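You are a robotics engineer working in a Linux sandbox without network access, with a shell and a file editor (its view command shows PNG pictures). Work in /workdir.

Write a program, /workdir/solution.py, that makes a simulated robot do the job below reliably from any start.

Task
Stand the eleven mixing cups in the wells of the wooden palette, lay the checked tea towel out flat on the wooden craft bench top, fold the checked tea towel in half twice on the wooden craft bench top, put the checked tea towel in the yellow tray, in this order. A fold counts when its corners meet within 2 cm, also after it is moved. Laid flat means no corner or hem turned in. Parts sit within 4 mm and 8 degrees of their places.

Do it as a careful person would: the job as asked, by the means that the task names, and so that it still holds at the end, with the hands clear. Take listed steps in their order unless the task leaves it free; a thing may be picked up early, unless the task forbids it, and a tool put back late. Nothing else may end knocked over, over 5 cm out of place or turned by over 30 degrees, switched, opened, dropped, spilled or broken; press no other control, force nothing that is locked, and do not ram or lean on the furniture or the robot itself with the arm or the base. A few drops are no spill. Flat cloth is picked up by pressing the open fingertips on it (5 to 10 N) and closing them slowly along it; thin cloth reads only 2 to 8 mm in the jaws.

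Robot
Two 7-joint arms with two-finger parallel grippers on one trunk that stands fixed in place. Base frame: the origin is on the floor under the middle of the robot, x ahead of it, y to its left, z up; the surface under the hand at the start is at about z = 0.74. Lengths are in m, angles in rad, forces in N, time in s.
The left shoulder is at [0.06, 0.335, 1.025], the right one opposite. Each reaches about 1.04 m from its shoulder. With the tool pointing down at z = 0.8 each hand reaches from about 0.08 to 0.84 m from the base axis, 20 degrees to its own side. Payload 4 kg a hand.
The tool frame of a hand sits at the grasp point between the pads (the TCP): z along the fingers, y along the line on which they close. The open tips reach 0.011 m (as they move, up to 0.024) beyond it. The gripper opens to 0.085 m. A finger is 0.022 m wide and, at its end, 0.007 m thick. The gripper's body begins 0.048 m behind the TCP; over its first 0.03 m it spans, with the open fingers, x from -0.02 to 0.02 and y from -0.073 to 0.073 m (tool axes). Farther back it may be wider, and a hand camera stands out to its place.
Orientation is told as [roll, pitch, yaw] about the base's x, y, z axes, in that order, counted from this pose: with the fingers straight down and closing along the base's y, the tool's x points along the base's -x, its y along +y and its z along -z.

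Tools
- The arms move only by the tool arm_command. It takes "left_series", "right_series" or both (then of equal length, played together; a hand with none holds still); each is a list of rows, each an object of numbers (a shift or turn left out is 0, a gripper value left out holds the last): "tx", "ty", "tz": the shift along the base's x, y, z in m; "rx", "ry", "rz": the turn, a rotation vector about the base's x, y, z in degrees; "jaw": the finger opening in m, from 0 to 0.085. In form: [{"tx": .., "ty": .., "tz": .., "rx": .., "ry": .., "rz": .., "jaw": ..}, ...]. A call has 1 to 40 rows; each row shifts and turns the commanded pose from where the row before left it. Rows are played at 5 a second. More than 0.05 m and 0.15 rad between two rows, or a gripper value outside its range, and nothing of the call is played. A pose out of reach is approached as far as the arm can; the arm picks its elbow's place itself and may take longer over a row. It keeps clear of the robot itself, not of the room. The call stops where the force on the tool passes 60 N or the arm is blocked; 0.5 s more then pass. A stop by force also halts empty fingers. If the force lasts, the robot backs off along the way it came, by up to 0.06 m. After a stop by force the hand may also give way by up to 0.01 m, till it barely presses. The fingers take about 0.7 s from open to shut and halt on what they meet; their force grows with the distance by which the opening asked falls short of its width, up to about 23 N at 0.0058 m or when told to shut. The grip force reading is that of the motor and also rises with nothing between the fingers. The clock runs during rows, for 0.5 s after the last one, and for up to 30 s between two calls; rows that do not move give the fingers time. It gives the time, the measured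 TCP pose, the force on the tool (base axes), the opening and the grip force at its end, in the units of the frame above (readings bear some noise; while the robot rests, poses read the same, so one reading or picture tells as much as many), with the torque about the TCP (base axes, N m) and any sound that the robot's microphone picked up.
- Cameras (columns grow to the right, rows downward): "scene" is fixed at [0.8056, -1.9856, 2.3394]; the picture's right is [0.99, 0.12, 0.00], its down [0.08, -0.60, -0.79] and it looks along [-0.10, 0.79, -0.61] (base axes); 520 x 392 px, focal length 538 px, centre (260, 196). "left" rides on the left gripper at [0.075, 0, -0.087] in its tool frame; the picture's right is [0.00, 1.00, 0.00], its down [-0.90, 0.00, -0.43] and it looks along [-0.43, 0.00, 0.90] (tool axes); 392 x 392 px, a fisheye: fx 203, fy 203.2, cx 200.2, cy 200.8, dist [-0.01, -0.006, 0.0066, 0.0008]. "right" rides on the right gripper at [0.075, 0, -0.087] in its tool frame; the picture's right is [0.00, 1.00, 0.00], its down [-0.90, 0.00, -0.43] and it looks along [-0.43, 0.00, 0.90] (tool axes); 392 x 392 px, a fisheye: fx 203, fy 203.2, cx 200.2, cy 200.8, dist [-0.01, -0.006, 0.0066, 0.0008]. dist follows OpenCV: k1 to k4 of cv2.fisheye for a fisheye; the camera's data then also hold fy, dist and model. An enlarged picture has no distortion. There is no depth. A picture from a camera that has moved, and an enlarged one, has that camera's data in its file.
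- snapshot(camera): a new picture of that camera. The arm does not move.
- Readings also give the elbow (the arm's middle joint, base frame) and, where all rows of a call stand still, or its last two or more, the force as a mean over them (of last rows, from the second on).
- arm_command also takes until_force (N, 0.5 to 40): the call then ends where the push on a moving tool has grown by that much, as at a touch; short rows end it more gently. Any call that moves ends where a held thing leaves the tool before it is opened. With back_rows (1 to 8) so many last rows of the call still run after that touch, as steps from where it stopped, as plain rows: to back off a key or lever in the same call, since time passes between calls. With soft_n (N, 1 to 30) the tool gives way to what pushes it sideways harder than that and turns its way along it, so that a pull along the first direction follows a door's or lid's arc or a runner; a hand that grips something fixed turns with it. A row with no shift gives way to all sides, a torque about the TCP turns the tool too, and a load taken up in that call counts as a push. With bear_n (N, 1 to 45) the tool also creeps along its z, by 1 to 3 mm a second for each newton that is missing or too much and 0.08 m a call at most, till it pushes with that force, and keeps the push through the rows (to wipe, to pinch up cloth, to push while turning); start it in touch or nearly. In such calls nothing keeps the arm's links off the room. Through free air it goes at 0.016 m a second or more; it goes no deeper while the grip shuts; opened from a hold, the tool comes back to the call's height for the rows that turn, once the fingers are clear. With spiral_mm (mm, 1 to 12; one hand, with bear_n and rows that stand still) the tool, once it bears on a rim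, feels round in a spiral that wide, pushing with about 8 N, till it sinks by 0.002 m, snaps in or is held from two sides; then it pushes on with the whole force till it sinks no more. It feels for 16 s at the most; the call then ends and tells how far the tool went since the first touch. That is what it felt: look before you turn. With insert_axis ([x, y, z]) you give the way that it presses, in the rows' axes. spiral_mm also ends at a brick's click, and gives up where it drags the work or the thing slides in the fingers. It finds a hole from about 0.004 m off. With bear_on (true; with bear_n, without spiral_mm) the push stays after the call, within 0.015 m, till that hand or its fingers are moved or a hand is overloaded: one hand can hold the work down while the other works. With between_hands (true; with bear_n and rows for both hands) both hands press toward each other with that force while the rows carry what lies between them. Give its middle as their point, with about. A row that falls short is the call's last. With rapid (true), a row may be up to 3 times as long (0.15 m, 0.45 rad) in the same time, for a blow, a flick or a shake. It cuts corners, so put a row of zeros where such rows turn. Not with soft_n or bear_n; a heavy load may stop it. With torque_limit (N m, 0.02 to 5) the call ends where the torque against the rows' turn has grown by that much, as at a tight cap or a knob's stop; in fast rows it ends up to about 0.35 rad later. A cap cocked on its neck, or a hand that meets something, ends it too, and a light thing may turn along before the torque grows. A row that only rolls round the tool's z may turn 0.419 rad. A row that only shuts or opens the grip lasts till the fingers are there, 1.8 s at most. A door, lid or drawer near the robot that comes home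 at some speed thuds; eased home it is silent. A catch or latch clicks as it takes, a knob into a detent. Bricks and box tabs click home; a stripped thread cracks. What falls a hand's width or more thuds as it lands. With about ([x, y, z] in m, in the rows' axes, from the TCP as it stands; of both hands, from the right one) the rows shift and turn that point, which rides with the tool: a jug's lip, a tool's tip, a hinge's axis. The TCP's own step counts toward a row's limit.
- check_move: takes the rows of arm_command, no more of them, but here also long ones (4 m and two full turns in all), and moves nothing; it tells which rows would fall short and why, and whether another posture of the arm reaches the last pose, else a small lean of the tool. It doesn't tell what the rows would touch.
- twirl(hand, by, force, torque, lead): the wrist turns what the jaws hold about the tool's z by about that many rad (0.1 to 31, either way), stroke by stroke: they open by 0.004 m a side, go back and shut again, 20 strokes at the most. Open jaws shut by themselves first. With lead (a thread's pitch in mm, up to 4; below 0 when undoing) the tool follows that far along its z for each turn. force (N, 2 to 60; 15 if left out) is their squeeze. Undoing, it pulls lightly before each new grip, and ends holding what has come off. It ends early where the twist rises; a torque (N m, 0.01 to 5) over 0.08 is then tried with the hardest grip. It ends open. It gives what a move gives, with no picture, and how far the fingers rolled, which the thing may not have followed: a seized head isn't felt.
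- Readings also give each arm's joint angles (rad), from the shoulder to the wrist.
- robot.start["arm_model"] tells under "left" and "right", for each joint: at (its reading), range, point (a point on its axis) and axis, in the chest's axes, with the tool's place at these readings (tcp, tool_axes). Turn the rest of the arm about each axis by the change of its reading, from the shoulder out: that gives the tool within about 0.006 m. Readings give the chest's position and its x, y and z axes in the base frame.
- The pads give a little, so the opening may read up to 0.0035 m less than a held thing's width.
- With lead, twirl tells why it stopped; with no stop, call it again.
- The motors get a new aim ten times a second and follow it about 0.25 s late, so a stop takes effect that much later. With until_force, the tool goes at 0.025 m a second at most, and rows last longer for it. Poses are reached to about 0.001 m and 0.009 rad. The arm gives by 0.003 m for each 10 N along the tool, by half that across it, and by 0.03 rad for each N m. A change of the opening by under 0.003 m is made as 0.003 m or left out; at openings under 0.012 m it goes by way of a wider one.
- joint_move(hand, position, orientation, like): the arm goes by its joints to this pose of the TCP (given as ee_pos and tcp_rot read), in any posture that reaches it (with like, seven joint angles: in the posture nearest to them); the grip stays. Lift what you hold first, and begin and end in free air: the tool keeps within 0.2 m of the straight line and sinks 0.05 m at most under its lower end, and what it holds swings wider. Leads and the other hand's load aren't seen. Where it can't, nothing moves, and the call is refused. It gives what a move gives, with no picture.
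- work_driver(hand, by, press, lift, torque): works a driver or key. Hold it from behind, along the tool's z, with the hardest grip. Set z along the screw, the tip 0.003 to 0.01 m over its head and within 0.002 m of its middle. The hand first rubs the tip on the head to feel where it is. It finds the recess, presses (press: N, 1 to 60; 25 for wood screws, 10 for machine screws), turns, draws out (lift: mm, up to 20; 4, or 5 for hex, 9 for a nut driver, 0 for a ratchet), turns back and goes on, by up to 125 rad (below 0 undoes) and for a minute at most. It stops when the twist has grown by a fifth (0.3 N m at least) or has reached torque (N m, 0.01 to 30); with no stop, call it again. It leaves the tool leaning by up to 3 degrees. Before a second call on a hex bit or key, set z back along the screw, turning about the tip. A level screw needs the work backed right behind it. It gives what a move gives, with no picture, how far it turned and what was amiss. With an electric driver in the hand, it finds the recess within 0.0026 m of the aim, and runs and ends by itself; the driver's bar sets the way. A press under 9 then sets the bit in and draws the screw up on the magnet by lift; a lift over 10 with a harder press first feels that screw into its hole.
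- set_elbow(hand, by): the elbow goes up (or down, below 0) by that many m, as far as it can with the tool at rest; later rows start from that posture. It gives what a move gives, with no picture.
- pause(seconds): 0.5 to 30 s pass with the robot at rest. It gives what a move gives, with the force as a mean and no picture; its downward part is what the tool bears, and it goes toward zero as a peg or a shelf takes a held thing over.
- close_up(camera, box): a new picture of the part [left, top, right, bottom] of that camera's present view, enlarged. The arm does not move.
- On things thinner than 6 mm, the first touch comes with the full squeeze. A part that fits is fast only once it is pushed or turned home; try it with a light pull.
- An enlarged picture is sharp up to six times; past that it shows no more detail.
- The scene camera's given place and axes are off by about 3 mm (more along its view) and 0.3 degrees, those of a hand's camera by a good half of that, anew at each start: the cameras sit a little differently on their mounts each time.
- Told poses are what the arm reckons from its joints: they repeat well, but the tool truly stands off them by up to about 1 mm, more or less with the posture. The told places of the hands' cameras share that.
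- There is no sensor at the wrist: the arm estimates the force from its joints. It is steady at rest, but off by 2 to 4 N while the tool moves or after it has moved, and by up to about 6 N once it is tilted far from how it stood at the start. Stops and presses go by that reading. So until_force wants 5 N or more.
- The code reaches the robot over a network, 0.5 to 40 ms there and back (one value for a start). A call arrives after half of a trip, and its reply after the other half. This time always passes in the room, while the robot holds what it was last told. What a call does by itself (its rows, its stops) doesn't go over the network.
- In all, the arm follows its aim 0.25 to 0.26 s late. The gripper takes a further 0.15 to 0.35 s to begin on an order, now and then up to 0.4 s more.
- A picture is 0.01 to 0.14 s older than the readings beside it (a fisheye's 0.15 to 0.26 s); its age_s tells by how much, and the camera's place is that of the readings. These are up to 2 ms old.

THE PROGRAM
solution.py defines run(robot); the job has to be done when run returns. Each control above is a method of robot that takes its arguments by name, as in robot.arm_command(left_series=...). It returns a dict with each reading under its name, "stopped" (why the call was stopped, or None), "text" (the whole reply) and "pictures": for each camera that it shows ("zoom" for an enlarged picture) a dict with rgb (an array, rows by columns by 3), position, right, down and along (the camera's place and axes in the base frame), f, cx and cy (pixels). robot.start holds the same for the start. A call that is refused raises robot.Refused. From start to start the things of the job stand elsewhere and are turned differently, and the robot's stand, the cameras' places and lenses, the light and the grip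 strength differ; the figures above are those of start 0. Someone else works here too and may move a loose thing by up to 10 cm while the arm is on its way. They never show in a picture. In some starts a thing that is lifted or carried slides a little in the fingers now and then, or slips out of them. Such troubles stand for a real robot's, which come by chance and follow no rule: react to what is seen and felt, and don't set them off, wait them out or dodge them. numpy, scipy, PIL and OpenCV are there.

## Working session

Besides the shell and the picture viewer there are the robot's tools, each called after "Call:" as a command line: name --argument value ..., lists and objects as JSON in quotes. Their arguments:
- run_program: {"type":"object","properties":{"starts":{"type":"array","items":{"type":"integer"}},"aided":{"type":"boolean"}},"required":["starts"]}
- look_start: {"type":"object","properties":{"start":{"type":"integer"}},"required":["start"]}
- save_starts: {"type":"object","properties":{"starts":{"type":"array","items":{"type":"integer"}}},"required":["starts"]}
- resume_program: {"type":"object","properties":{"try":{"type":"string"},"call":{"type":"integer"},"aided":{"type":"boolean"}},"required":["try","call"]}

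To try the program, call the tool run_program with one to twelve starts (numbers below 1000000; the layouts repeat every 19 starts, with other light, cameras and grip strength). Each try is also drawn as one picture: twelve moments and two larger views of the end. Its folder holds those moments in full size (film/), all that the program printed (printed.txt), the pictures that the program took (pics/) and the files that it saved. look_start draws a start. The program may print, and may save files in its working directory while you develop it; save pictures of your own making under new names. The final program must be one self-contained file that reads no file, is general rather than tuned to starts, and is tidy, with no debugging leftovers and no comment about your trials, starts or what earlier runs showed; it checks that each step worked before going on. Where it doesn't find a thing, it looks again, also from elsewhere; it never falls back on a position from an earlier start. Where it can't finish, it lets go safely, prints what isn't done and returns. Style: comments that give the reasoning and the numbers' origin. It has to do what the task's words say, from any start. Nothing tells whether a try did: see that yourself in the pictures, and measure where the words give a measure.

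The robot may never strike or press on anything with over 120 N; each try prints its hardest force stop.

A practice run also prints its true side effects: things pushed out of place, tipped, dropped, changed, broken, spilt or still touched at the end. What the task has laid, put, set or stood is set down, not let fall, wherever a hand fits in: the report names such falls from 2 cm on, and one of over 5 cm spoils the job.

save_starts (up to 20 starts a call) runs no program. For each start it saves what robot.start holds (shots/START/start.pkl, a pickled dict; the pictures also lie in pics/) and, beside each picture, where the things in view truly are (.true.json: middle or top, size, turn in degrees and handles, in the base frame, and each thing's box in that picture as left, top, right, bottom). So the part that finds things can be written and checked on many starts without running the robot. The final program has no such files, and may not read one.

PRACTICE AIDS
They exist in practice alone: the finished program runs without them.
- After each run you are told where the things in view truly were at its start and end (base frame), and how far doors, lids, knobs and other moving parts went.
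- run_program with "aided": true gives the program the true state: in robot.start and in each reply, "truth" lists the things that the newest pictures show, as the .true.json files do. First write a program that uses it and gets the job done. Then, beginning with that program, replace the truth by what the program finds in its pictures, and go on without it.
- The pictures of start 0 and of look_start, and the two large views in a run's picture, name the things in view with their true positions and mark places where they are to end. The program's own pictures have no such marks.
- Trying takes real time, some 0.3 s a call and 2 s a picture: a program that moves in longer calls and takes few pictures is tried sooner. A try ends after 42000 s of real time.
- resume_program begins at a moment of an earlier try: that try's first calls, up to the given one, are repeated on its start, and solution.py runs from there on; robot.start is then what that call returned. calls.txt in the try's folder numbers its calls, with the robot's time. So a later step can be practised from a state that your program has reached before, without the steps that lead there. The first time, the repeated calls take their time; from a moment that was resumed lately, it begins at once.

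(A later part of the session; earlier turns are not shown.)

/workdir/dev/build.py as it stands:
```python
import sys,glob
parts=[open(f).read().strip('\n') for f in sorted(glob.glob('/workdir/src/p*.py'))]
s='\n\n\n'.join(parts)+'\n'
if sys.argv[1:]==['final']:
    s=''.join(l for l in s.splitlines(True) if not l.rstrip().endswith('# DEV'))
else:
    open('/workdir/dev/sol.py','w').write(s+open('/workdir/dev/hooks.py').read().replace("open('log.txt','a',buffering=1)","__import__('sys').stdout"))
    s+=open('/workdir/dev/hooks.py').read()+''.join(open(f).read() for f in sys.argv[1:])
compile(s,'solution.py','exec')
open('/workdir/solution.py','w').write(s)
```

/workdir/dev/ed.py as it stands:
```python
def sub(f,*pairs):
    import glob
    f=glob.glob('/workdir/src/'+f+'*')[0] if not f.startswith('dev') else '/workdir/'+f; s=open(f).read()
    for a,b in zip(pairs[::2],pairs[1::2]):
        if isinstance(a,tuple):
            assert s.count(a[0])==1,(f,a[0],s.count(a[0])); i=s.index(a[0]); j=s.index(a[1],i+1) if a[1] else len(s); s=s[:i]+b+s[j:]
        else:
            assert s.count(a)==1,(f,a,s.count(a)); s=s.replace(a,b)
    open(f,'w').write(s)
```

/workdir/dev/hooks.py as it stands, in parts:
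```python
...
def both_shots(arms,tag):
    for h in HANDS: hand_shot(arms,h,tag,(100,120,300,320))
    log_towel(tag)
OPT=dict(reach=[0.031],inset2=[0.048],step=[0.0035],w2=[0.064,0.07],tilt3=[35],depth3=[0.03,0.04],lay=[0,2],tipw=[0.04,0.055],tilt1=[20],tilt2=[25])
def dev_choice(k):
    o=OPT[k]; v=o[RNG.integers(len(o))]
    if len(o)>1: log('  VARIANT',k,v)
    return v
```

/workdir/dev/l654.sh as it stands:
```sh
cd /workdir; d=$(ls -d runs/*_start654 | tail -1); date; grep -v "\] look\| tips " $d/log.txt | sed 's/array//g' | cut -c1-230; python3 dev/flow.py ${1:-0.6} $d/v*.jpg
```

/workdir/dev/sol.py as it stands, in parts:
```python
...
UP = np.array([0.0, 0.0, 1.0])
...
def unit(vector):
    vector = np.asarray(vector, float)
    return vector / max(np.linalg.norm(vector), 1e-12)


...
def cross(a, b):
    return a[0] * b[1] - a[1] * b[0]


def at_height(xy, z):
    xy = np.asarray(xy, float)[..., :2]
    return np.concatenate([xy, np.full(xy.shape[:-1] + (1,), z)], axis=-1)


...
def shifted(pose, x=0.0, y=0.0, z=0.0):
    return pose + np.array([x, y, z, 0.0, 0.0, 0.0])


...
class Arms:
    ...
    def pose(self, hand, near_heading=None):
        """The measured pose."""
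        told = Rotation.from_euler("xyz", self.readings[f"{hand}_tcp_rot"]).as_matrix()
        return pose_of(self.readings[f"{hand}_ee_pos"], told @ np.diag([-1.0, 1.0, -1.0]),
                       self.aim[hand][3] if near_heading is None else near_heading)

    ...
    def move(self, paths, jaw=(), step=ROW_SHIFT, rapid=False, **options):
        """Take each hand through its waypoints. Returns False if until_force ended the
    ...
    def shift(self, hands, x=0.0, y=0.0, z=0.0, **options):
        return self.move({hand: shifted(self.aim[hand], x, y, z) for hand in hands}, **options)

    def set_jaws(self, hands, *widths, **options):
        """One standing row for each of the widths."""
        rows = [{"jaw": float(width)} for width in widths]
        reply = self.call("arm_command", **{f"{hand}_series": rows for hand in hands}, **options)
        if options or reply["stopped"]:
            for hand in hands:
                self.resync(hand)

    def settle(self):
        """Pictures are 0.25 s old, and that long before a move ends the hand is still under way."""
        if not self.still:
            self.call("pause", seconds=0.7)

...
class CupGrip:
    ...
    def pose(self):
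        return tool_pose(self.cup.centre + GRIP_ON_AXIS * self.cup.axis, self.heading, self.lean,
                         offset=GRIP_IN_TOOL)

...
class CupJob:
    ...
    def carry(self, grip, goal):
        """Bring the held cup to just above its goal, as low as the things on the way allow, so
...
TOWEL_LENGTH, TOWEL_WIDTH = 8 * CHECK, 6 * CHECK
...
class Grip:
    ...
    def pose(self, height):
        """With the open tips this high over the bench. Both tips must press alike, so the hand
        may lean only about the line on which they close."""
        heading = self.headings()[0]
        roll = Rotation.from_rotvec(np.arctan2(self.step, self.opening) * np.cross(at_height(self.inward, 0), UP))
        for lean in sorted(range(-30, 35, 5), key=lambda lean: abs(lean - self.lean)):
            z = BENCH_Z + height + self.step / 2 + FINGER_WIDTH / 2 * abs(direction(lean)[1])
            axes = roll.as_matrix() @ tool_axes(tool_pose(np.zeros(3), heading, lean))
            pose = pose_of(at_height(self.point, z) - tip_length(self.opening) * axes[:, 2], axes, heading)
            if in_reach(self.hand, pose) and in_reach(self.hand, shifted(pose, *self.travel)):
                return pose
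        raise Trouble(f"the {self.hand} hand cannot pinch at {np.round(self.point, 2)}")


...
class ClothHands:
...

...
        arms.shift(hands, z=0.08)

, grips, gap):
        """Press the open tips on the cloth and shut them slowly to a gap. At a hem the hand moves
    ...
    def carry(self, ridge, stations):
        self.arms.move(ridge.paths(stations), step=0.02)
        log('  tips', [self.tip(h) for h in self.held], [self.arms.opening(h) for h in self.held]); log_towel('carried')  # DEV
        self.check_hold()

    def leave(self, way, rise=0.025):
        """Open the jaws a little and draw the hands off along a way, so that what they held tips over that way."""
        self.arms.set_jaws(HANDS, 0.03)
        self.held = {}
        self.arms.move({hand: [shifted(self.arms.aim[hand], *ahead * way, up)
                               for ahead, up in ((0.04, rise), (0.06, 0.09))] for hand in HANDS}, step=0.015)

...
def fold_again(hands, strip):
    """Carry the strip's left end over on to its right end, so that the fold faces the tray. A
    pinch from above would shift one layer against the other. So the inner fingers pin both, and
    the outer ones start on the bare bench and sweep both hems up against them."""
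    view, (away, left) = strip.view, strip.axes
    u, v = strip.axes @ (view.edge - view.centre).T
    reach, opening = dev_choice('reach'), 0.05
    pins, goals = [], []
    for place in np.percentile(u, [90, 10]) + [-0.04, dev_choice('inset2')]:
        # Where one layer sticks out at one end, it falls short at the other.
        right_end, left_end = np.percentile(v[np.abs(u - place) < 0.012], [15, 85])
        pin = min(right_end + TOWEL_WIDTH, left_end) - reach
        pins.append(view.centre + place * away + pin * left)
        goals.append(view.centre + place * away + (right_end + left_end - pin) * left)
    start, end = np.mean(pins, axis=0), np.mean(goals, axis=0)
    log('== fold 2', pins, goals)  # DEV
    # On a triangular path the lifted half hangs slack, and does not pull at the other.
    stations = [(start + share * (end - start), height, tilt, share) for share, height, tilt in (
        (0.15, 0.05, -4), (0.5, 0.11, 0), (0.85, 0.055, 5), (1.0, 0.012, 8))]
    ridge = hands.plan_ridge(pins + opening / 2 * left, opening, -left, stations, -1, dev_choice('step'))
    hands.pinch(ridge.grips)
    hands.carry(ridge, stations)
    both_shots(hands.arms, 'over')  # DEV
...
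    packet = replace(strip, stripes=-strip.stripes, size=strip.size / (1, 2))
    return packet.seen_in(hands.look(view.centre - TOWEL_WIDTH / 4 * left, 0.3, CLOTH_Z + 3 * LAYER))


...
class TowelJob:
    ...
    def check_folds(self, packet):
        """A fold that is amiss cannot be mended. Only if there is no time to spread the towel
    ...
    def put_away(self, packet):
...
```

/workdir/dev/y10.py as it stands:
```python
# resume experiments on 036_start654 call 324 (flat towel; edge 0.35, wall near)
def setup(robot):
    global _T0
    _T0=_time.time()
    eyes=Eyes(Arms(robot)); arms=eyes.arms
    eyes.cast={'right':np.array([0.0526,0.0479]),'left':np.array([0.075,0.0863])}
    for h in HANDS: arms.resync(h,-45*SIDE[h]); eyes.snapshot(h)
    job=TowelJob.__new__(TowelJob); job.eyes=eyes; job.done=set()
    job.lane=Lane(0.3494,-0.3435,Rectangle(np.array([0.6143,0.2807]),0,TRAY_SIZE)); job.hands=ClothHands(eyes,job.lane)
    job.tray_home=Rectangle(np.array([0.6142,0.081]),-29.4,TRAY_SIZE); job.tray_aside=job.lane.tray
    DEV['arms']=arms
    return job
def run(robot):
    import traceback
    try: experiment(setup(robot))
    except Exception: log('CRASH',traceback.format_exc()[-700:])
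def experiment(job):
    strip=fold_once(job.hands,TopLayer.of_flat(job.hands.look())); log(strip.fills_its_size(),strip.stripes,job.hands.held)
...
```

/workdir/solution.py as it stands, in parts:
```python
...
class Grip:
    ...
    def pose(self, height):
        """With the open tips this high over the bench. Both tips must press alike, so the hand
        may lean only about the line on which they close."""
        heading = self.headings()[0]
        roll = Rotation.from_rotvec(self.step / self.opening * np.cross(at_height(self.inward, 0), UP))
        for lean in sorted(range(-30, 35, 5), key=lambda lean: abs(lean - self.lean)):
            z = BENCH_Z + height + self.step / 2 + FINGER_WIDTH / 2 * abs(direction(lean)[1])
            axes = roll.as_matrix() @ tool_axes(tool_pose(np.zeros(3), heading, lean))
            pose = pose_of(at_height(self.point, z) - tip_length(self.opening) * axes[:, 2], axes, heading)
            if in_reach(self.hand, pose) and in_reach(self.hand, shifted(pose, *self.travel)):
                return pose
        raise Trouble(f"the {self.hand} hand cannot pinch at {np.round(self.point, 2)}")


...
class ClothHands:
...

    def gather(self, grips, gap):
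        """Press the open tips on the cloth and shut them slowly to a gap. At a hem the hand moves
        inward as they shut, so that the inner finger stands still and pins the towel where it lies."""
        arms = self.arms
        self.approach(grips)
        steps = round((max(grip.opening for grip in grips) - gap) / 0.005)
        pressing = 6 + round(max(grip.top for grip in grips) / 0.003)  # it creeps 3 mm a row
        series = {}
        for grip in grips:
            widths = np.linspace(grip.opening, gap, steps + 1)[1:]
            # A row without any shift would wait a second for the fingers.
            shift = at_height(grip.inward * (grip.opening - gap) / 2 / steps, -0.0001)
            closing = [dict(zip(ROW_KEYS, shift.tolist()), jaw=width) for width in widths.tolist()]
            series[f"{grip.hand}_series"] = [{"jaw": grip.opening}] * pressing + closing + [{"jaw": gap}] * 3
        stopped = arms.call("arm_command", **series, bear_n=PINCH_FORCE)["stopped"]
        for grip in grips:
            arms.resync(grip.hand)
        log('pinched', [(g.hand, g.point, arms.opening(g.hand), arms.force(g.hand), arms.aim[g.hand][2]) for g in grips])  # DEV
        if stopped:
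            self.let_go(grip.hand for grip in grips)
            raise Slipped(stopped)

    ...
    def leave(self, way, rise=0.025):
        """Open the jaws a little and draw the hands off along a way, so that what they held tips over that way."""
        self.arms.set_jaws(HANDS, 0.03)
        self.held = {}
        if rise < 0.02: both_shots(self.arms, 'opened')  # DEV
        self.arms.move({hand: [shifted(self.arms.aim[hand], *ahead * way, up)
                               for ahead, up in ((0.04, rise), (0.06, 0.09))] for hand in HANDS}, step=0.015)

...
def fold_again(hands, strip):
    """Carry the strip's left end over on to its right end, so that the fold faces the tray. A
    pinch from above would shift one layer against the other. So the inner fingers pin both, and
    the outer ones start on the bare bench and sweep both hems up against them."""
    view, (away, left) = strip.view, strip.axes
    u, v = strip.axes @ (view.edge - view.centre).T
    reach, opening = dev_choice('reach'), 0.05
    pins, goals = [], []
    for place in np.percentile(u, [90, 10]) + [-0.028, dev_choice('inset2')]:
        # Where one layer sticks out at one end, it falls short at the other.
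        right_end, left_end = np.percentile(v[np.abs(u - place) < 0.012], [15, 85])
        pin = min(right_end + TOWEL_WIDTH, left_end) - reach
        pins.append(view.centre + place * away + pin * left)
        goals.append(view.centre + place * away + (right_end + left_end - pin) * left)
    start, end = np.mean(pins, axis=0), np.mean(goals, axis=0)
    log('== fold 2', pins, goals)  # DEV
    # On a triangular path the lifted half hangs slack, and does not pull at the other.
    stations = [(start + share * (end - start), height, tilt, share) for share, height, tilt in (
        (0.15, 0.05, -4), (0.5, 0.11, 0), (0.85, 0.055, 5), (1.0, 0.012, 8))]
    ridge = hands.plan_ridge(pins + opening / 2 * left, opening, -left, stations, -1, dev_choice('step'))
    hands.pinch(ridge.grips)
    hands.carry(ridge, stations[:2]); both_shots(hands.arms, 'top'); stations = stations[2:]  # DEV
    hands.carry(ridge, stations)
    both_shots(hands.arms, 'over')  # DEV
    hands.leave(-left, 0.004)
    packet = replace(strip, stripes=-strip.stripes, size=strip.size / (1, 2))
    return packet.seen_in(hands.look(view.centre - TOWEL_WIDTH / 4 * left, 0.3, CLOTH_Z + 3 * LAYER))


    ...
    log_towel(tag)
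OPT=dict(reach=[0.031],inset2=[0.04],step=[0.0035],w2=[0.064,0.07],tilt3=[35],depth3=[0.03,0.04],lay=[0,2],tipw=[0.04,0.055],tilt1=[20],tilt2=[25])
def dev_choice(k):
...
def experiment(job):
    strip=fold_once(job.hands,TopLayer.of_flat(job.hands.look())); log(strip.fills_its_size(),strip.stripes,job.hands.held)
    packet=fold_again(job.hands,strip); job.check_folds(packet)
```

View /workdir/view/m.jpg

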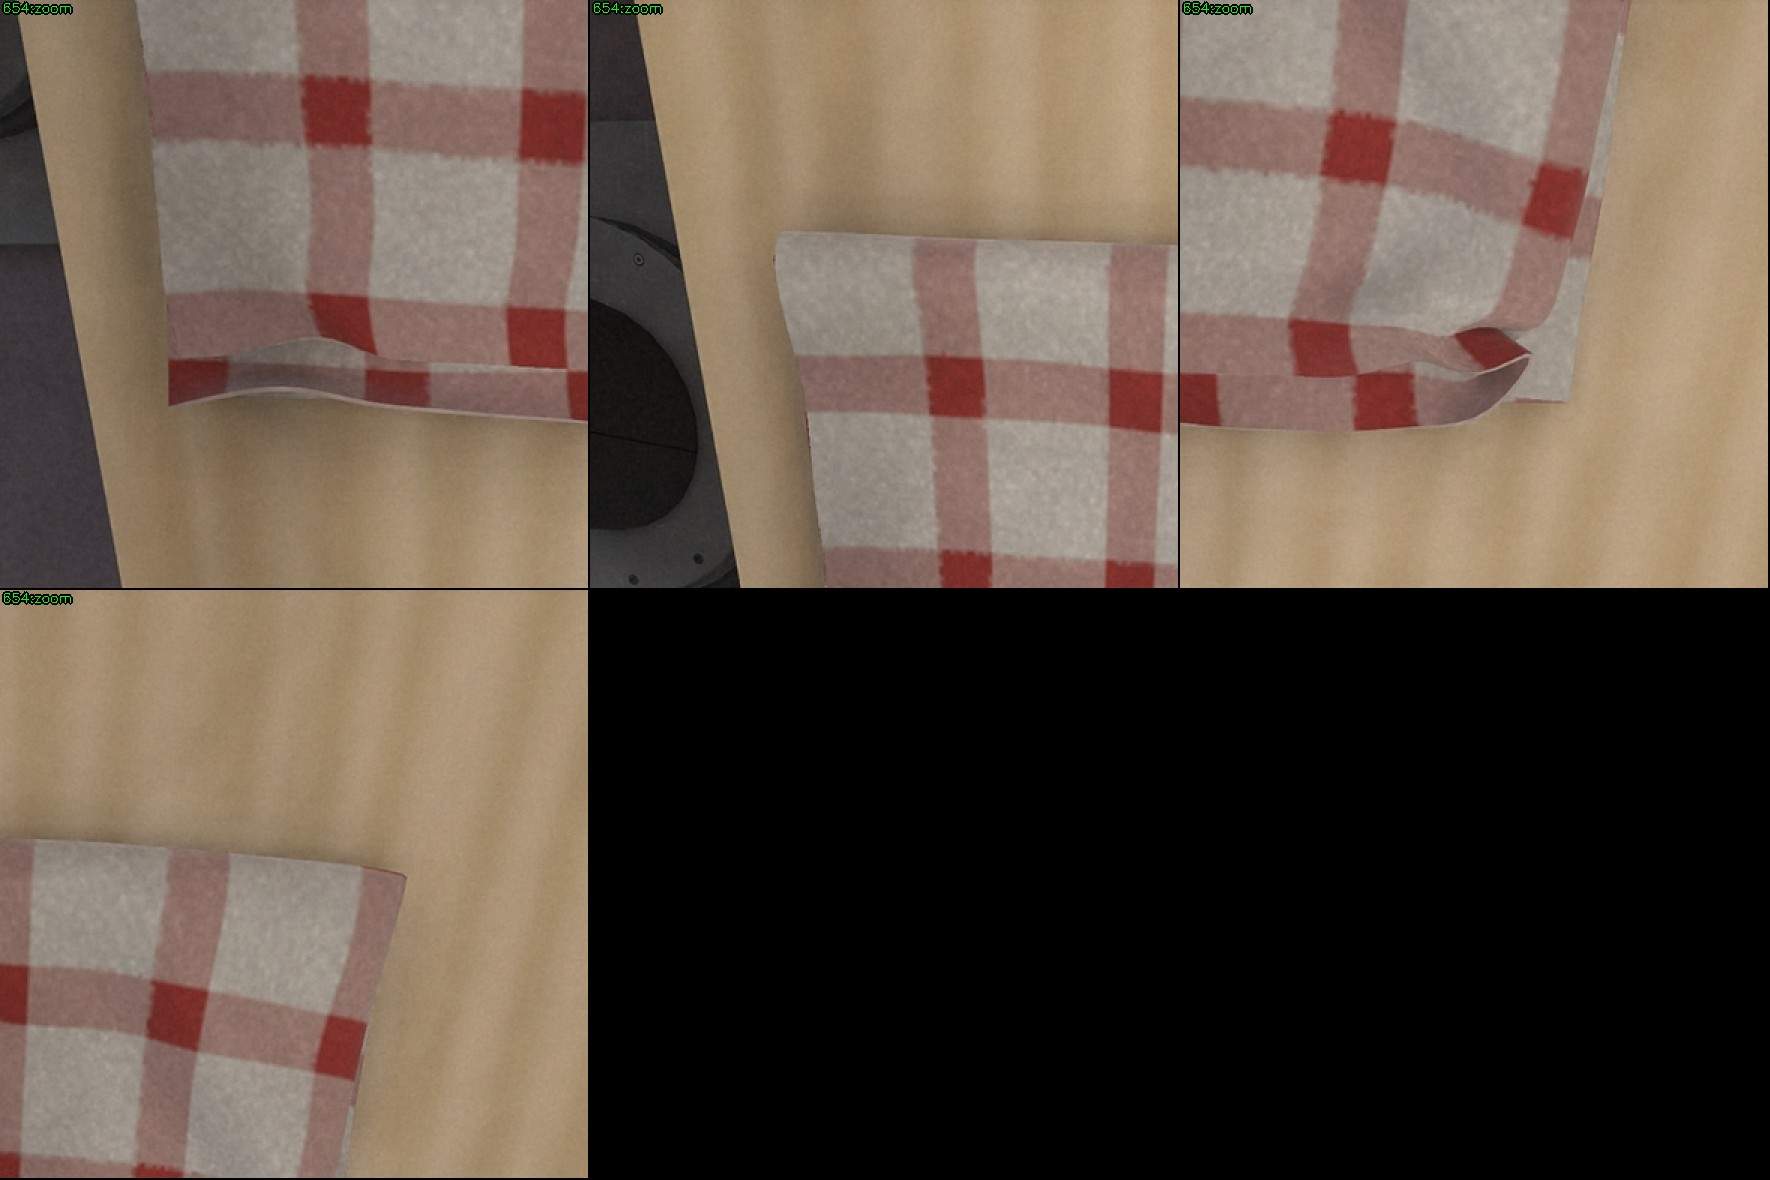

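```bash
cd /workdir; python3 - <<'E'
import sys; sys.path.insert(0,'dev')
from ed import sub
sub('p8',
"    hands.carry(ridge, stations[:2]); both_shots(hands.arms, 'top'); stations = stations[2:]  # DEV\n","",
"    hands.leave(-left, 0.004)\n",
'''    hands.leave(-left, 0.0)
    both_shots(hands.arms, 'left')  # DEV
    outward = [unit(grip.point - ridge.middle) for grip in ridge.grips]
    corners = [view.centre + out * (TOWEL_LENGTH / 4 - 0.01) + np.percentile(v, 5) * left for out in outward]
    hands.iron([replace(grip, point=corner + 0.045 * left, opening=0.0, step=0.0, travel=-0.04 * left)
                for grip, corner in zip(ridge.grips, corners)])
''')
sub('p7',
"Rotation.from_rotvec(self.step / self.opening * np.cross(at_height(self.inward, 0), UP))",
"Rotation.from_rotvec(np.arctan2(self.step, self.opening) * np.cross(at_height(self.inward, 0), UP))",
"        if rise < 0.02: both_shots(self.arms, 'opened')  # DEV\n","",
"    def gather(self",
'''    def iron(self, grips):
        arms, hands = self.arms, [grip.hand for grip in grips]
        arms.move({grip.hand: grip.pose(0.06) for grip in grips}, jaw=0.0)
        arms.move({grip.hand: [grip.pose(0.025), grip.pose(0.011), shifted(grip.pose(0.009), *grip.travel)]
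                   for grip in grips}, step=0.01)
        both_shots(arms, 'wiped')  # DEV
        arms.shift(hands, z=0.03); arms.settle(); both_shots(arms, 'up'); arms.shift(hands, z=-0.03, step=0.01)  # DEV
        arms.set_jaws(hands, *[0] * 5, bear_n=8)
        both_shots(arms, 'pressed')  # DEV
        arms.shift(hands, z=0.035); arms.settle(); both_shots(arms, 'up'); arms.shift(hands, z=-0.03, step=0.01)  # DEV
        arms.set_jaws(hands, *[0] * 30, bear_n=15)  # DEV
        arms.shift(hands, z=0.08)

''')
sub('dev/y10.py',"packet=fold_again(job.hands,strip); job.check_folds(packet)",
"packet=fold_again(job.hands,strip); job.may_start_afresh=lambda:False; job.check_folds(packet); job.put_away(packet)")
sub('dev/hooks.py',"inset2=[0.04]","inset2=[0.048]")
sub('p8',"[-0.028, dev_choice('inset2')]","[-0.04, dev_choice('inset2')]")
E
python3 dev/build.py dev/y10.py; KIN=1 N=90 python3 dev/mock.py 654 exp | cut -c1-220 | grep "ridge\|clear\|Trouble\|Error" | grep -v "^1[0-9] clear" | head -30
```

```text
SyntaxError: unmatched ')'Traceback (most recent call last):
  File "/workdir/dev/build.py", line 9, in <module>
    compile(s,'solution.py','exec')
    ~~~~~~~^^^^^^^^^^^^^^^^^^^^^^^^
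  File "solution.py", line 1594
    , grips, gap):
                ^
SyntaxError: unmatched ')'
```

```bash
cd /workdir; sed -i 's/^, grips, gap):/    def gather(self, grips, gap):/' src/p7*; grep -n "def gather\|def iron" src/p7*; python3 dev/build.py dev/y10.py && KIN=1 N=90 timeout 400 python3 dev/mock.py 654 exp | cut -c1-200 | grep "ridge\|clear\|Trouble\|Error" | grep -v "^1[0-9] clear" | head -26
```

```text
231:    def iron(self, grips):
244:    def gather(self, grips, gap):
3 clear 0.342 | l [0.42  0.34  1.006] span,q5,q6,q6,q7,ely [0.51 0.02 1.24 1.39 1.58 0.34] | r [ 0.57  -0.161  1.059] span,q5,q6,q6,q7,ely [ 0.65  0.17  1.41  1.61  1.14 -0.3 ]
27 clear 0.028 | l [0.416 0.113 0.831] span,q5,q6,q6,q7,ely [0.46 0.43 0.5  1.18 2.13 0.34] | r [0.521 0.115 0.829] span,q5,q6,q6,q7,ely [ 0.67  0.17  1.23  1.33  0.77 -0.08]
28 clear 0.029 | l [0.416 0.113 0.746] span,q5,q6,q6,q7,ely [0.37 0.59 0.21 0.39 2.06 0.26] | r [0.521 0.115 0.744] span,q5,q6,q6,q7,ely [ 0.67  0.01  1.16  1.26  0.77 -0.06]
29 clear 0.029 | l [0.417 0.088 0.745] span,q5,q6,q6,q7,ely [0.38 0.59 0.21 0.25 1.96 0.22] | r [0.522 0.09  0.743] span,q5,q6,q6,q7,ely [ 0.66  0.02  1.1   1.16  0.77 -0.06]
32 clear 0.029 | l [0.417 0.088 0.765] span,q5,q6,q6,q7,ely [0.38 0.56 0.28 0.31 1.96 0.22] | r [0.522 0.09  0.763] span,q5,q6,q6,q7,ely [ 0.65  0.02  1.12  1.14  0.75 -0.08]
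33 clear 0.023 | l [ 0.424 -0.141  0.753] span,q5,q6,q6,q7,ely [0.61 0.53 0.36 1.05 1.96 0.22] | r [ 0.53  -0.137  0.752] span,q5,q6,q6,q7,ely [ 0.64  0.09  0.65  1.13  0.73 -0.09]
36 clear 0.029 | l [ 0.424 -0.141  0.753] span,q5,q6,q6,q7,ely [0.61 0.47 1.05 1.05 1.81 0.05] | r [ 0.53  -0.137  0.752] span,q5,q6,q6,q7,ely [ 0.5   0.09  0.65  0.65  0.2  -0.27]
37 clear 0.021 | l [ 0.427 -0.201  0.843] span,q5,q6,q6,q7,ely [0.68 0.46 1.08 1.38 1.89 0.05] | r [ 0.533 -0.197  0.842] span,q5,q6,q6,q7,ely [ 0.5   0.09  0.64  0.86  0.18 -0.28]
40 clear 0.039 | l [ 0.385 -0.127  0.801] span,q5,q6,q6,q7,ely [0.63 0.45 0.85 1.19 1.84 0.1 ] | r [ 0.56  -0.124  0.8  ] span,q5,q6,q6,q7,ely [ 0.55  0.04  0.86  0.91  0.39 -0.23]
41 clear 0.076 | l [ 0.386 -0.167  0.75 ] span,q5,q6,q6,q7,ely [0.57 0.49 0.74 0.83 1.75 0.1 ] | r [ 0.562 -0.164  0.749] span,q5,q6,q6,q7,ely [ 0.55  0.03  0.77  0.89  0.39 -0.22]
44 clear 0.080 | l [ 0.386 -0.167  0.78 ] span,q5,q6,q6,q7,ely [0.58 0.45 0.89 0.89 1.74 0.07] | r [ 0.562 -0.164  0.779] span,q5,q6,q6,q7,ely [ 0.54  0.03  0.83  0.83  0.32 -0.25]
48 clear 0.082 | l [ 0.386 -0.167  0.75 ] span,q5,q6,q6,q7,ely [0.58 0.47 0.83 0.87 1.74 0.07] | r [ 0.562 -0.164  0.749] span,q5,q6,q6,q7,ely [ 0.54  0.03  0.77  0.82  0.32 -0.24]
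49 clear 0.088 | l [ 0.386 -0.167  0.75 ] span,q5,q6,q6,q7,ely [0.57 0.47 0.83 0.83 1.72 0.06] | r [ 0.562 -0.164  0.749] span,q5,q6,q6,q7,ely [ 0.53  0.03  0.77  0.77  0.32 -0.24]
52 clear 0.078 | l [ 0.386 -0.167  0.785] span,q5,q6,q6,q7,ely [0.58 0.45 0.9  0.9  1.75 0.08] | r [ 0.562 -0.164  0.784] span,q5,q6,q6,q7,ely [ 0.54  0.03  0.84  0.84  0.32 -0.25]
56 clear 0.081 | l [ 0.386 -0.167  0.755] span,q5,q6,q6,q7,ely [0.58 0.47 0.84 0.88 1.74 0.07] | r [ 0.562 -0.164  0.754] span,q5,q6,q6,q7,ely [ 0.54  0.03  0.78  0.83  0.32 -0.24]
57 clear 0.087 | l [ 0.386 -0.167  0.755] span,q5,q6,q6,q7,ely [0.57 0.47 0.84 0.84 1.72 0.06] | r [ 0.562 -0.164  0.754] span,q5,q6,q6,q7,ely [ 0.53  0.03  0.78  0.78  0.32 -0.24]
58 clear 0.060 | l [ 0.386 -0.167  0.835] span,q5,q6,q6,q7,ely [0.59 0.45 0.92 1.01 1.78 0.09] | r [ 0.562 -0.164  0.834] span,q5,q6,q6,q7,ely [ 0.55  0.03  0.87  0.96  0.32 -0.25]
59 clear 0.067 | l [0.42  0.34  1.006] span,q5,q6,q6,q7,ely [0.56 0.39 0.91 1.24 1.71 0.33] | r [ 0.472 -0.174  0.929] span,q5,q6,q6,q7,ely [ 0.54  0.23  0.97  1.1   1.   -0.26]
66 clear 0.410 | r [ 0.42  -0.42   1.006] span,q5,q6,q6,q7,ely [ 0.49  0.17  1.12  1.25  1.73 -0.36]
67 clear 0.560 | l [0.539 0.281 1.059] span,q5,q6,q6,q7,ely [0.61 0.13 1.26 1.52 1.47 0.33]
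70 clear 0.374 | l [0.539 0.079 1.059] span,q5,q6,q6,q7,ely [0.66 0.15 1.54 1.62 0.39 0.26]
73 clear 0.292 | l [ 0.562 -0.015  0.823] span,q5,q6,q6,q7,ely [0.64 0.14 1.13 1.47 0.29 0.19]
76 clear 0.292 | l [ 0.562 -0.015  0.773] span,q5,q6,q6,q7,ely [0.62 0.12 1.02 1.07 0.02 0.13]
77 clear 0.294 | l [ 0.562 -0.015  0.753] span,q5,q6,q6,q7,ely [0.61 0.13 0.98 0.98 0.01 0.12]
78 clear 0.294 | l [ 0.562 -0.015  0.753] span,q5,q6,q6,q7,ely [0.61 0.13 0.98 0.98 0.01 0.12]
79 clear 0.301 | l [0.47  0.069 0.753] span,q5,q6,q6,q7,ely [0.6  0.25 0.7  0.94 0.35 0.14]
```

Call:
resume_program --try "036_start654" --call 324 --aided true

```text
start 654: the program ran to its end; ended at 582 s after 133 calls; force stops 0; side effects: none; picture: runs/045_start654/film.png
truly, at the start (base frame, m): mixing cup middle [0.413, -0.396, 0.764], turned -87.0 degrees; mixing cup middle [0.418, -0.447, 0.764], turned -90.0 degrees; mixing cup middle [0.418, -0.513, 0.764], turned -90.0 degrees; mixing cup middle [0.418, -0.579, 0.764], turned -90.0 degrees; mixing cup middle [0.474, -0.414, 0.764], turned -90.0 degrees; mixing cup middle [0.474, -0.48, 0.764], turned -90.0 degrees; mixing cup middle [0.474, -0.546, 0.764], turned -90.0 degrees; mixing cup middle [0.539, -0.359, 0.764], turned 171.0 degrees; mixing cup middle [0.534, -0.467, 0.764], turned -54.0 degrees; mixing cup middle [0.469, -0.598, 0.764], turned -20.0 degrees; mixing cup middle [0.53, -0.579, 0.764], turned -90.0 degrees; checked tea towel middle [0.652, -0.197, 0.759], its own corners [[0.615, -0.238, 0.741], [0.587, -0.115, 0.741], [0.631, -0.101, 0.741], [0.739, -0.264, 0.741]], 32% lying open; wooden craft bench top top [0.745, -0.155, 0.74], turned -90.0 degrees; towel tray top [0.614, 0.079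, 0.744], turned -119.0 degrees; yellow tray middle [0.614, 0.079, 0.752], turned -119.0 degrees; cup board middle [0.56, -0.48, 0.748], turned -90.0 degrees
truly, at the end (base frame, m): mixing cup middle [0.603, -0.401, 0.769], turned -87.0 degrees; mixing cup middle [0.603, -0.557, 0.769], turned -44.0 degrees; mixing cup middle [0.602, -0.454, 0.769], turned -90.0 degrees; mixing cup middle [0.602, -0.506, 0.769], turned -90.0 degrees; mixing cup middle [0.698, -0.401, 0.769], turned -90.0 degrees; mixing cup middle [0.651, -0.532, 0.769], turned -90.0 degrees; mixing cup middle [0.651, -0.48, 0.769], turned -44.0 degrees; mixing cup middle [0.698, -0.557, 0.769], turned 171.0 degrees; mixing cup middle [0.699, -0.505, 0.769], turned -54.0 degrees; mixing cup middle [0.651, -0.428, 0.769], turned -20.0 degrees; mixing cup middle [0.699, -0.454, 0.769], turned -90.0 degrees; checked tea towel middle [0.617, 0.074, 0.748], its own corners [[0.489, 0.045, 0.745], [0.646, 0.141, 0.774], [0.498, 0.058, 0.745], [0.503, 0.069, 0.746]], 28% lying open; wooden craft bench top top [0.745, -0.155, 0.74], turned -90.0 degrees; towel tray top [0.616, 0.08, 0.744], turned -119.0 degrees; yellow tray middle [0.616, 0.08, 0.752], turned -119.0 degrees; cup board middle [0.56, -0.48, 0.748], turned -90.0 degrees
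```

```bash
cd /workdir; sh dev/l654.sh 0.8 | tail -n +7
```

```text
[15 432s 151r]   lifted [0.002, 0.0024]
[16 439s 218r]   TRUE carried [[0.268, 0.116, 0.774], [0.269, 0.103, 0.773], [0.273, -0.165, 0.771], [0.249, -0.157, 0.776]] 0.09 0.97
[17 444s 271r]   TRUE carried [[0.374, 0.129, 0.741], [0.373, 0.121, 0.741], [0.37, -0.175, 0.741], [0.372, -0.163, 0.746]] 0.49 0.762
[26 454s 307r]   TRUE  [[0.374, 0.129, 0.741], [0.373, 0.121, 0.741], [0.37, -0.175, 0.741], [0.372, -0.163, 0.746]] 0.51 0.752
[26 454s 307r] RESULT [ 8. 13.] share 0.507 body [1. 3.] box [2. 6.]
[26 454s 307r] True [ 1. -1.] {}
[26 454s 307r] == fold 2 [([0.5265, 0.0898]), ([0.4189, 0.0898])] [([ 0.5255, -0.1398]), ([ 0.418 , -0.1378])]
[27 454s 309r]   ridge [('left', ([0.419 , 0.1148]), -180, -10), ('right', ([0.5266, 0.1148]), 0, 0)]
[30 464s 376r] pinched [('left', ([0.419 , 0.1148]), 0.004, ([2.2, 1.4, 8.8]), 0.7668), ('right', ([0.5266, 0.1148]), 0.004, ([-3.9,  3.8,  7.4]), 0.7656)]
[32 464s 379r]   TRUE shut [[0.385, 0.1, 0.745], [0.383, 0.094, 0.754], [0.371, -0.173, 0.741], [0.373, -0.161, 0.746]] 0.47 0.763
[33 465s 391r]   lifted [0.0032, 0.0036]
[34 469s 427r]   TRUE carried [[0.376, -0.145, 0.748], [0.476, -0.004, 0.756], [0.37, -0.172, 0.741], [0.372, -0.16, 0.745]] 0.26 0.771
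[36 469s 429r]   TRUE over [[0.376, -0.145, 0.747], [0.476, -0.005, 0.756], [0.37, -0.172, 0.741], [0.372, -0.16, 0.745]] 0.26 0.771
[40 473s 452r]   TRUE left [[0.375, -0.182, 0.747], [0.481, -0.011, 0.762], [0.369, -0.171, 0.741], [0.371, -0.16, 0.744]] 0.27 0.771
[44 477s 467r]   TRUE wiped [[0.372, -0.181, 0.748], [0.485, -0.024, 0.763], [0.367, -0.17, 0.741], [0.369, -0.159, 0.744]] 0.27 0.771
[48 480s 478r]   TRUE up [[0.372, -0.181, 0.748], [0.486, -0.022, 0.762], [0.367, -0.17, 0.741], [0.369, -0.159, 0.744]] 0.27 0.77
[52 482s 502r]   TRUE pressed [[0.373, -0.182, 0.741], [0.486, -0.023, 0.762], [0.369, -0.171, 0.74], [0.371, -0.16, 0.741]] 0.27 0.77
[56 485s 513r]   TRUE up [[0.372, -0.181, 0.745], [0.486, -0.022, 0.762], [0.368, -0.17, 0.741], [0.37, -0.159, 0.744]] 0.27 0.77
[66 498s 620r]   TRUE  [[0.372, -0.183, 0.745], [0.485, -0.022, 0.762], [0.369, -0.172, 0.741], [0.37, -0.161, 0.744]] 0.27 0.77
[66 498s 620r]   layers [[2.0, 2.0], [-28.0, 13.0], [-9.0, 13.0]]
[66 498s 620r] RESULT est 31.7
[66 498s 620r] RESULT [ 11.  22. 197.] share 0.258 body [ 7. -3.] box [27.  6.]
[70 505s 630r] yellow tray Rectangle(centre=([0.6135, 0.28  ]), angle=0.0, size=(0.2655, 0.21450001525878906))
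[73 508s 636r] follow tray [ 0.0008 -0.0008  0.1594]
[82 519s 658r] yellow tray Rectangle(centre=([0.47 , 0.181]), angle=0.0, size=(0.27, 0.216))
[89 523s 671r]   TRUE  [[0.372, -0.183, 0.745], [0.485, -0.022, 0.762], [0.369, -0.172, 0.741], [0.37, -0.161, 0.744]] 0.27 0.77
[89 523s 671r]   layers [[2.0, 2.0], [-27.0, 14.0], [-10.0, 14.0]]
[89 523s 671r] RESULT est 31.0
[89 523s 671r] RESULT [ 11.  22. 197.] share 0.259 body [ 7. -3.] box [28.  7.]
[89 523s 671r] == carry
[89 523s 671r]   VARIANT depth3 0.03
[90 523s 673r]   ridge [('left', ([ 0.5457, -0.028 ]), -6, 0), ('right', ([ 0.4174, -0.0135]), 174, -10)]
[93 531s 688r]   TRUE in [[0.372, -0.183, 0.745], [0.483, -0.024, 0.767], [0.369, -0.172, 0.741], [0.37, -0.161, 0.744]] 0.27 0.77
[97 539s 775r] clamped [(0.0068, ([-0.6, -0.2,  2.1])), (0.0032, ([-2. ,  3.9,  2.2]))]
[97 539s 775r]   TRUE shut [[0.376, -0.186, 0.747], [0.482, -0.03, 0.77], [0.373, -0.176, 0.741], [0.374, -0.165, 0.744]] 0.26 0.77
[98 544s 829r]   TRUE carried [[0.368, 0.022, 0.741], [0.457, 0.143, 0.813], [0.368, 0.036, 0.741], [0.368, 0.045, 0.752]] 0.24 0.813
[100 546s 850r]   TRUE carried [[0.378, 0.087, 0.745], [0.465, 0.233, 0.787], [0.38, 0.103, 0.745], [0.379, 0.115, 0.746]] 0.27 0.787
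[102 550s 872r]   elbow right [ 0.0994 -0.0414 -0.0321]
[110 557s 890r]   TRUE  [[0.378, 0.087, 0.745], [0.468, 0.247, 0.774], [0.38, 0.103, 0.745], [0.378, 0.115, 0.746]] 0.28 0.775
[110 557s 890r] in tray by -0.016
[110 557s 890r]   layers [[2.0, 2.0], [-24.0, 16.0], [15.0, 16.0]]
[110 557s 890r] RESULT est 39.3
[110 557s 890r] RESULT [ 12.  28. 186.] share 0.263 body [11. -6.] box [19. -2.]
[114 564s 903r] yellow tray Rectangle(centre=([0.4693, 0.1817]), angle=0.0, size=(0.2715, 0.2145))
[117 567s 909r] follow tray [ 0.0011 -0.0006  0.0207]
[126 578s 953r] yellow tray Rectangle(centre=([0.6171, 0.0826]), angle=-29.054702758789062, size=(0.2657436218261719, 0.21562562561035156))
[133 582s 965r]   TRUE  [[0.489, 0.045, 0.745], [0.646, 0.141, 0.774], [0.498, 0.058, 0.745], [0.503, 0.069, 0.746]] 0.28 0.775
[133 582s 965r] in tray by -0.0151
[133 582s 965r]   layers [[2.0, 2.0], [-23.0, 17.0], [16.0, 17.0]]
[133 582s 965r] RESULT est 38.9
[133 582s 965r] RESULT [ 12.  28. 186.] share 0.265 body [12. -5.] box [20. -1.]
(1264, 1896, 3)
```

View /workdir/view/m.jpg

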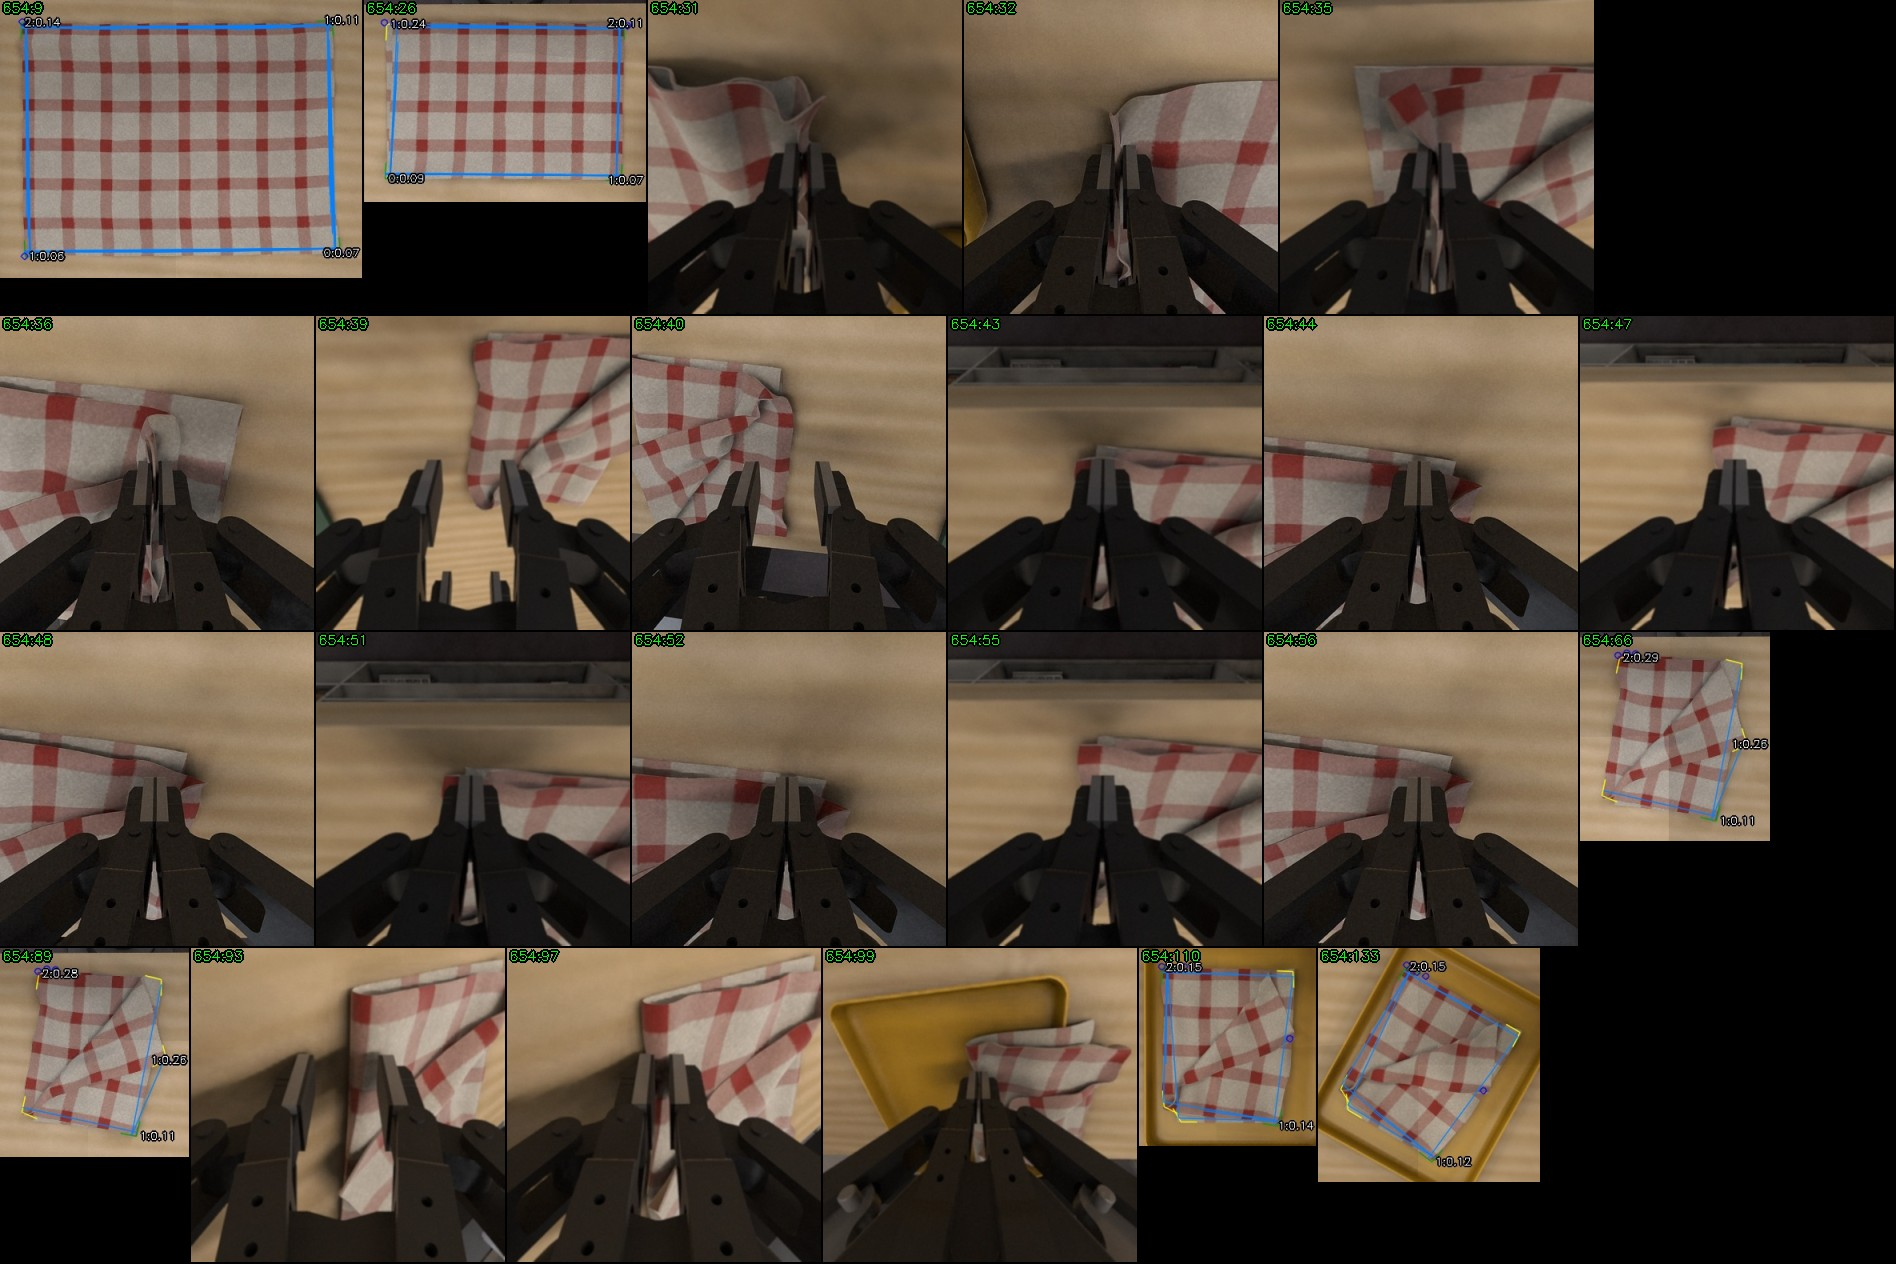

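```bash
cd /workdir; python3 - <<'E'
import sys; sys.path.insert(0,'dev')
from ed import sub
sub('dev/hooks.py',"reach=[0.031]","reach=[0.036]","step=[0.0035]","step=[0.0015]")
sub('p8',"(right_end + left_end - pin) * left","(right_end + left_end - pin + 0.007) * left")
sub('p7',"        arms.shift(hands, z=0.035); arms.settle(); both_shots(arms, 'up'); arms.shift(hands, z=-0.03, step=0.01)  # DEV\n        arms.set_jaws(hands, *[0] * 30, bear_n=15)  # DEV\n","",
"        both_shots(arms, 'pressed')  # DEV\n","","        both_shots(arms, 'wiped')  # DEV\n","")
sub('dev/y10.py',"; job.put_away(packet)","")
E
python3 dev/build.py dev/y10.py
```

```text
(no output)
```

Call:
resume_program --try "036_start654" --call 324 --aided true

```text
start 654: the program ran to its end; ended at 491 s after 56 calls; force stops 0; side effects: towel tray was pushed out of place; picture: runs/046_start654/film.png
truly, at the start (base frame, m): mixing cup middle [0.413, -0.396, 0.764], turned -87.0 degrees; mixing cup middle [0.418, -0.447, 0.764], turned -90.0 degrees; mixing cup middle [0.418, -0.513, 0.764], turned -90.0 degrees; mixing cup middle [0.418, -0.579, 0.764], turned -90.0 degrees; mixing cup middle [0.474, -0.414, 0.764], turned -90.0 degrees; mixing cup middle [0.474, -0.48, 0.764], turned -90.0 degrees; mixing cup middle [0.474, -0.546, 0.764], turned -90.0 degrees; mixing cup middle [0.539, -0.359, 0.764], turned 171.0 degrees; mixing cup middle [0.534, -0.467, 0.764], turned -54.0 degrees; mixing cup middle [0.469, -0.598, 0.764], turned -20.0 degrees; mixing cup middle [0.53, -0.579, 0.764], turned -90.0 degrees; checked tea towel middle [0.652, -0.197, 0.759], its own corners [[0.615, -0.238, 0.741], [0.587, -0.115, 0.741], [0.631, -0.101, 0.741], [0.739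, -0.264, 0.741]], 32% lying open; wooden craft bench top top [0.745, -0.155, 0.74], turned -90.0 degrees; towel tray top [0.614, 0.079, 0.744], turned -119.0 degrees; yellow tray middle [0.614, 0.079, 0.752], turned -119.0 degrees; cup board middle [0.56, -0.48, 0.748], turned -90.0 degrees
truly, at the end (base frame, m): mixing cup middle [0.603, -0.401, 0.769], turned -87.0 degrees; mixing cup middle [0.603, -0.557, 0.769], turned -44.0 degrees; mixing cup middle [0.602, -0.454, 0.769], turned -90.0 degrees; mixing cup middle [0.602, -0.506, 0.769], turned -90.0 degrees; mixing cup middle [0.651, -0.532, 0.769], turned -90.0 degrees; mixing cup middle [0.651, -0.48, 0.769], turned -44.0 degrees; checked tea towel middle [0.471, -0.098, 0.745], its own corners [[0.373, -0.177, 0.742], [0.486, -0.008, 0.752], [0.374, -0.176, 0.741], [0.375, -0.167, 0.744]], 26% lying open; wooden craft bench top top [0.745, -0.155, 0.74], turned -90.0 degrees; towel tray top [0.614, 0.278, 0.744], turned -90.0 degrees; yellow tray middle [0.614, 0.278, 0.752], turned -90.0 degrees; cup board middle [0.56, -0.48, 0.748], turned -90.0 degrees; wooden palette middle [0.65, -0.48, 0.758], turned -90.0 degrees
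```

```bash
cd /workdir; sh dev/l654.sh 0.95 | sed -n '1p;10,$p'
```

```text
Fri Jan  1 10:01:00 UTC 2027
[26 455s 252r]   TRUE  [[0.373, 0.125, 0.742], [0.372, 0.119, 0.741], [0.373, -0.178, 0.741], [0.374, -0.166, 0.746]] 0.51 0.753
[26 455s 252r] RESULT [ 6. 13.] share 0.507 body [2. 2.] box [2. 5.]
[26 455s 252r] True [ 1. -1.] {}
[26 455s 252r] == fold 2 [([0.5263, 0.0838]), ([0.418 , 0.0818])] [([ 0.5273, -0.1298]), ([ 0.419 , -0.1298])]
[27 455s 253r]   ridge [('left', ([0.4179, 0.1068]), -179, -10), ('right', ([0.5262, 0.1088]), 1, 0)]
[30 465s 303r] pinched [('left', ([0.4179, 0.1068]), 0.0068, ([2.6, 2.1, 8.9]), 0.7678), ('right', ([0.5262, 0.1088]), 0.0052, ([-2.7,  3.7,  8. ]), 0.7656)]
[32 465s 306r]   TRUE shut [[0.391, 0.101, 0.764], [0.38, 0.105, 0.755], [0.375, -0.175, 0.741], [0.376, -0.164, 0.746]] 0.46 0.77
[33 467s 320r]   lifted [0.0032, 0.0028]
[34 470s 349r]   TRUE carried [[0.388, -0.121, 0.774], [0.477, 0.005, 0.745], [0.375, -0.175, 0.741], [0.376, -0.166, 0.746]] 0.27 0.78
[36 470s 351r]   TRUE over [[0.388, -0.121, 0.774], [0.477, 0.006, 0.745], [0.375, -0.175, 0.741], [0.376, -0.166, 0.746]] 0.27 0.78
[40 474s 371r]   TRUE left [[0.376, -0.177, 0.742], [0.484, 0.004, 0.749], [0.375, -0.175, 0.741], [0.376, -0.166, 0.744]] 0.28 0.778
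[46 481s 398r]   TRUE up [[0.372, -0.176, 0.743], [0.486, -0.008, 0.752], [0.374, -0.175, 0.741], [0.375, -0.166, 0.745]] 0.26 0.777
[56 490s 432r]   TRUE  [[0.373, -0.177, 0.742], [0.486, -0.008, 0.752], [0.374, -0.176, 0.741], [0.375, -0.167, 0.744]] 0.26 0.777
[56 490s 433r]   layers [[2.0, 2.0], [-23.0, 17.0], [9.0, 17.0]]
[56 490s 433r] RESULT est 31.5
[56 490s 433r] RESULT [  2.  10. 204.] share 0.263 body [ 7. -2.] box [23.  5.]
(993, 1887, 3)
```

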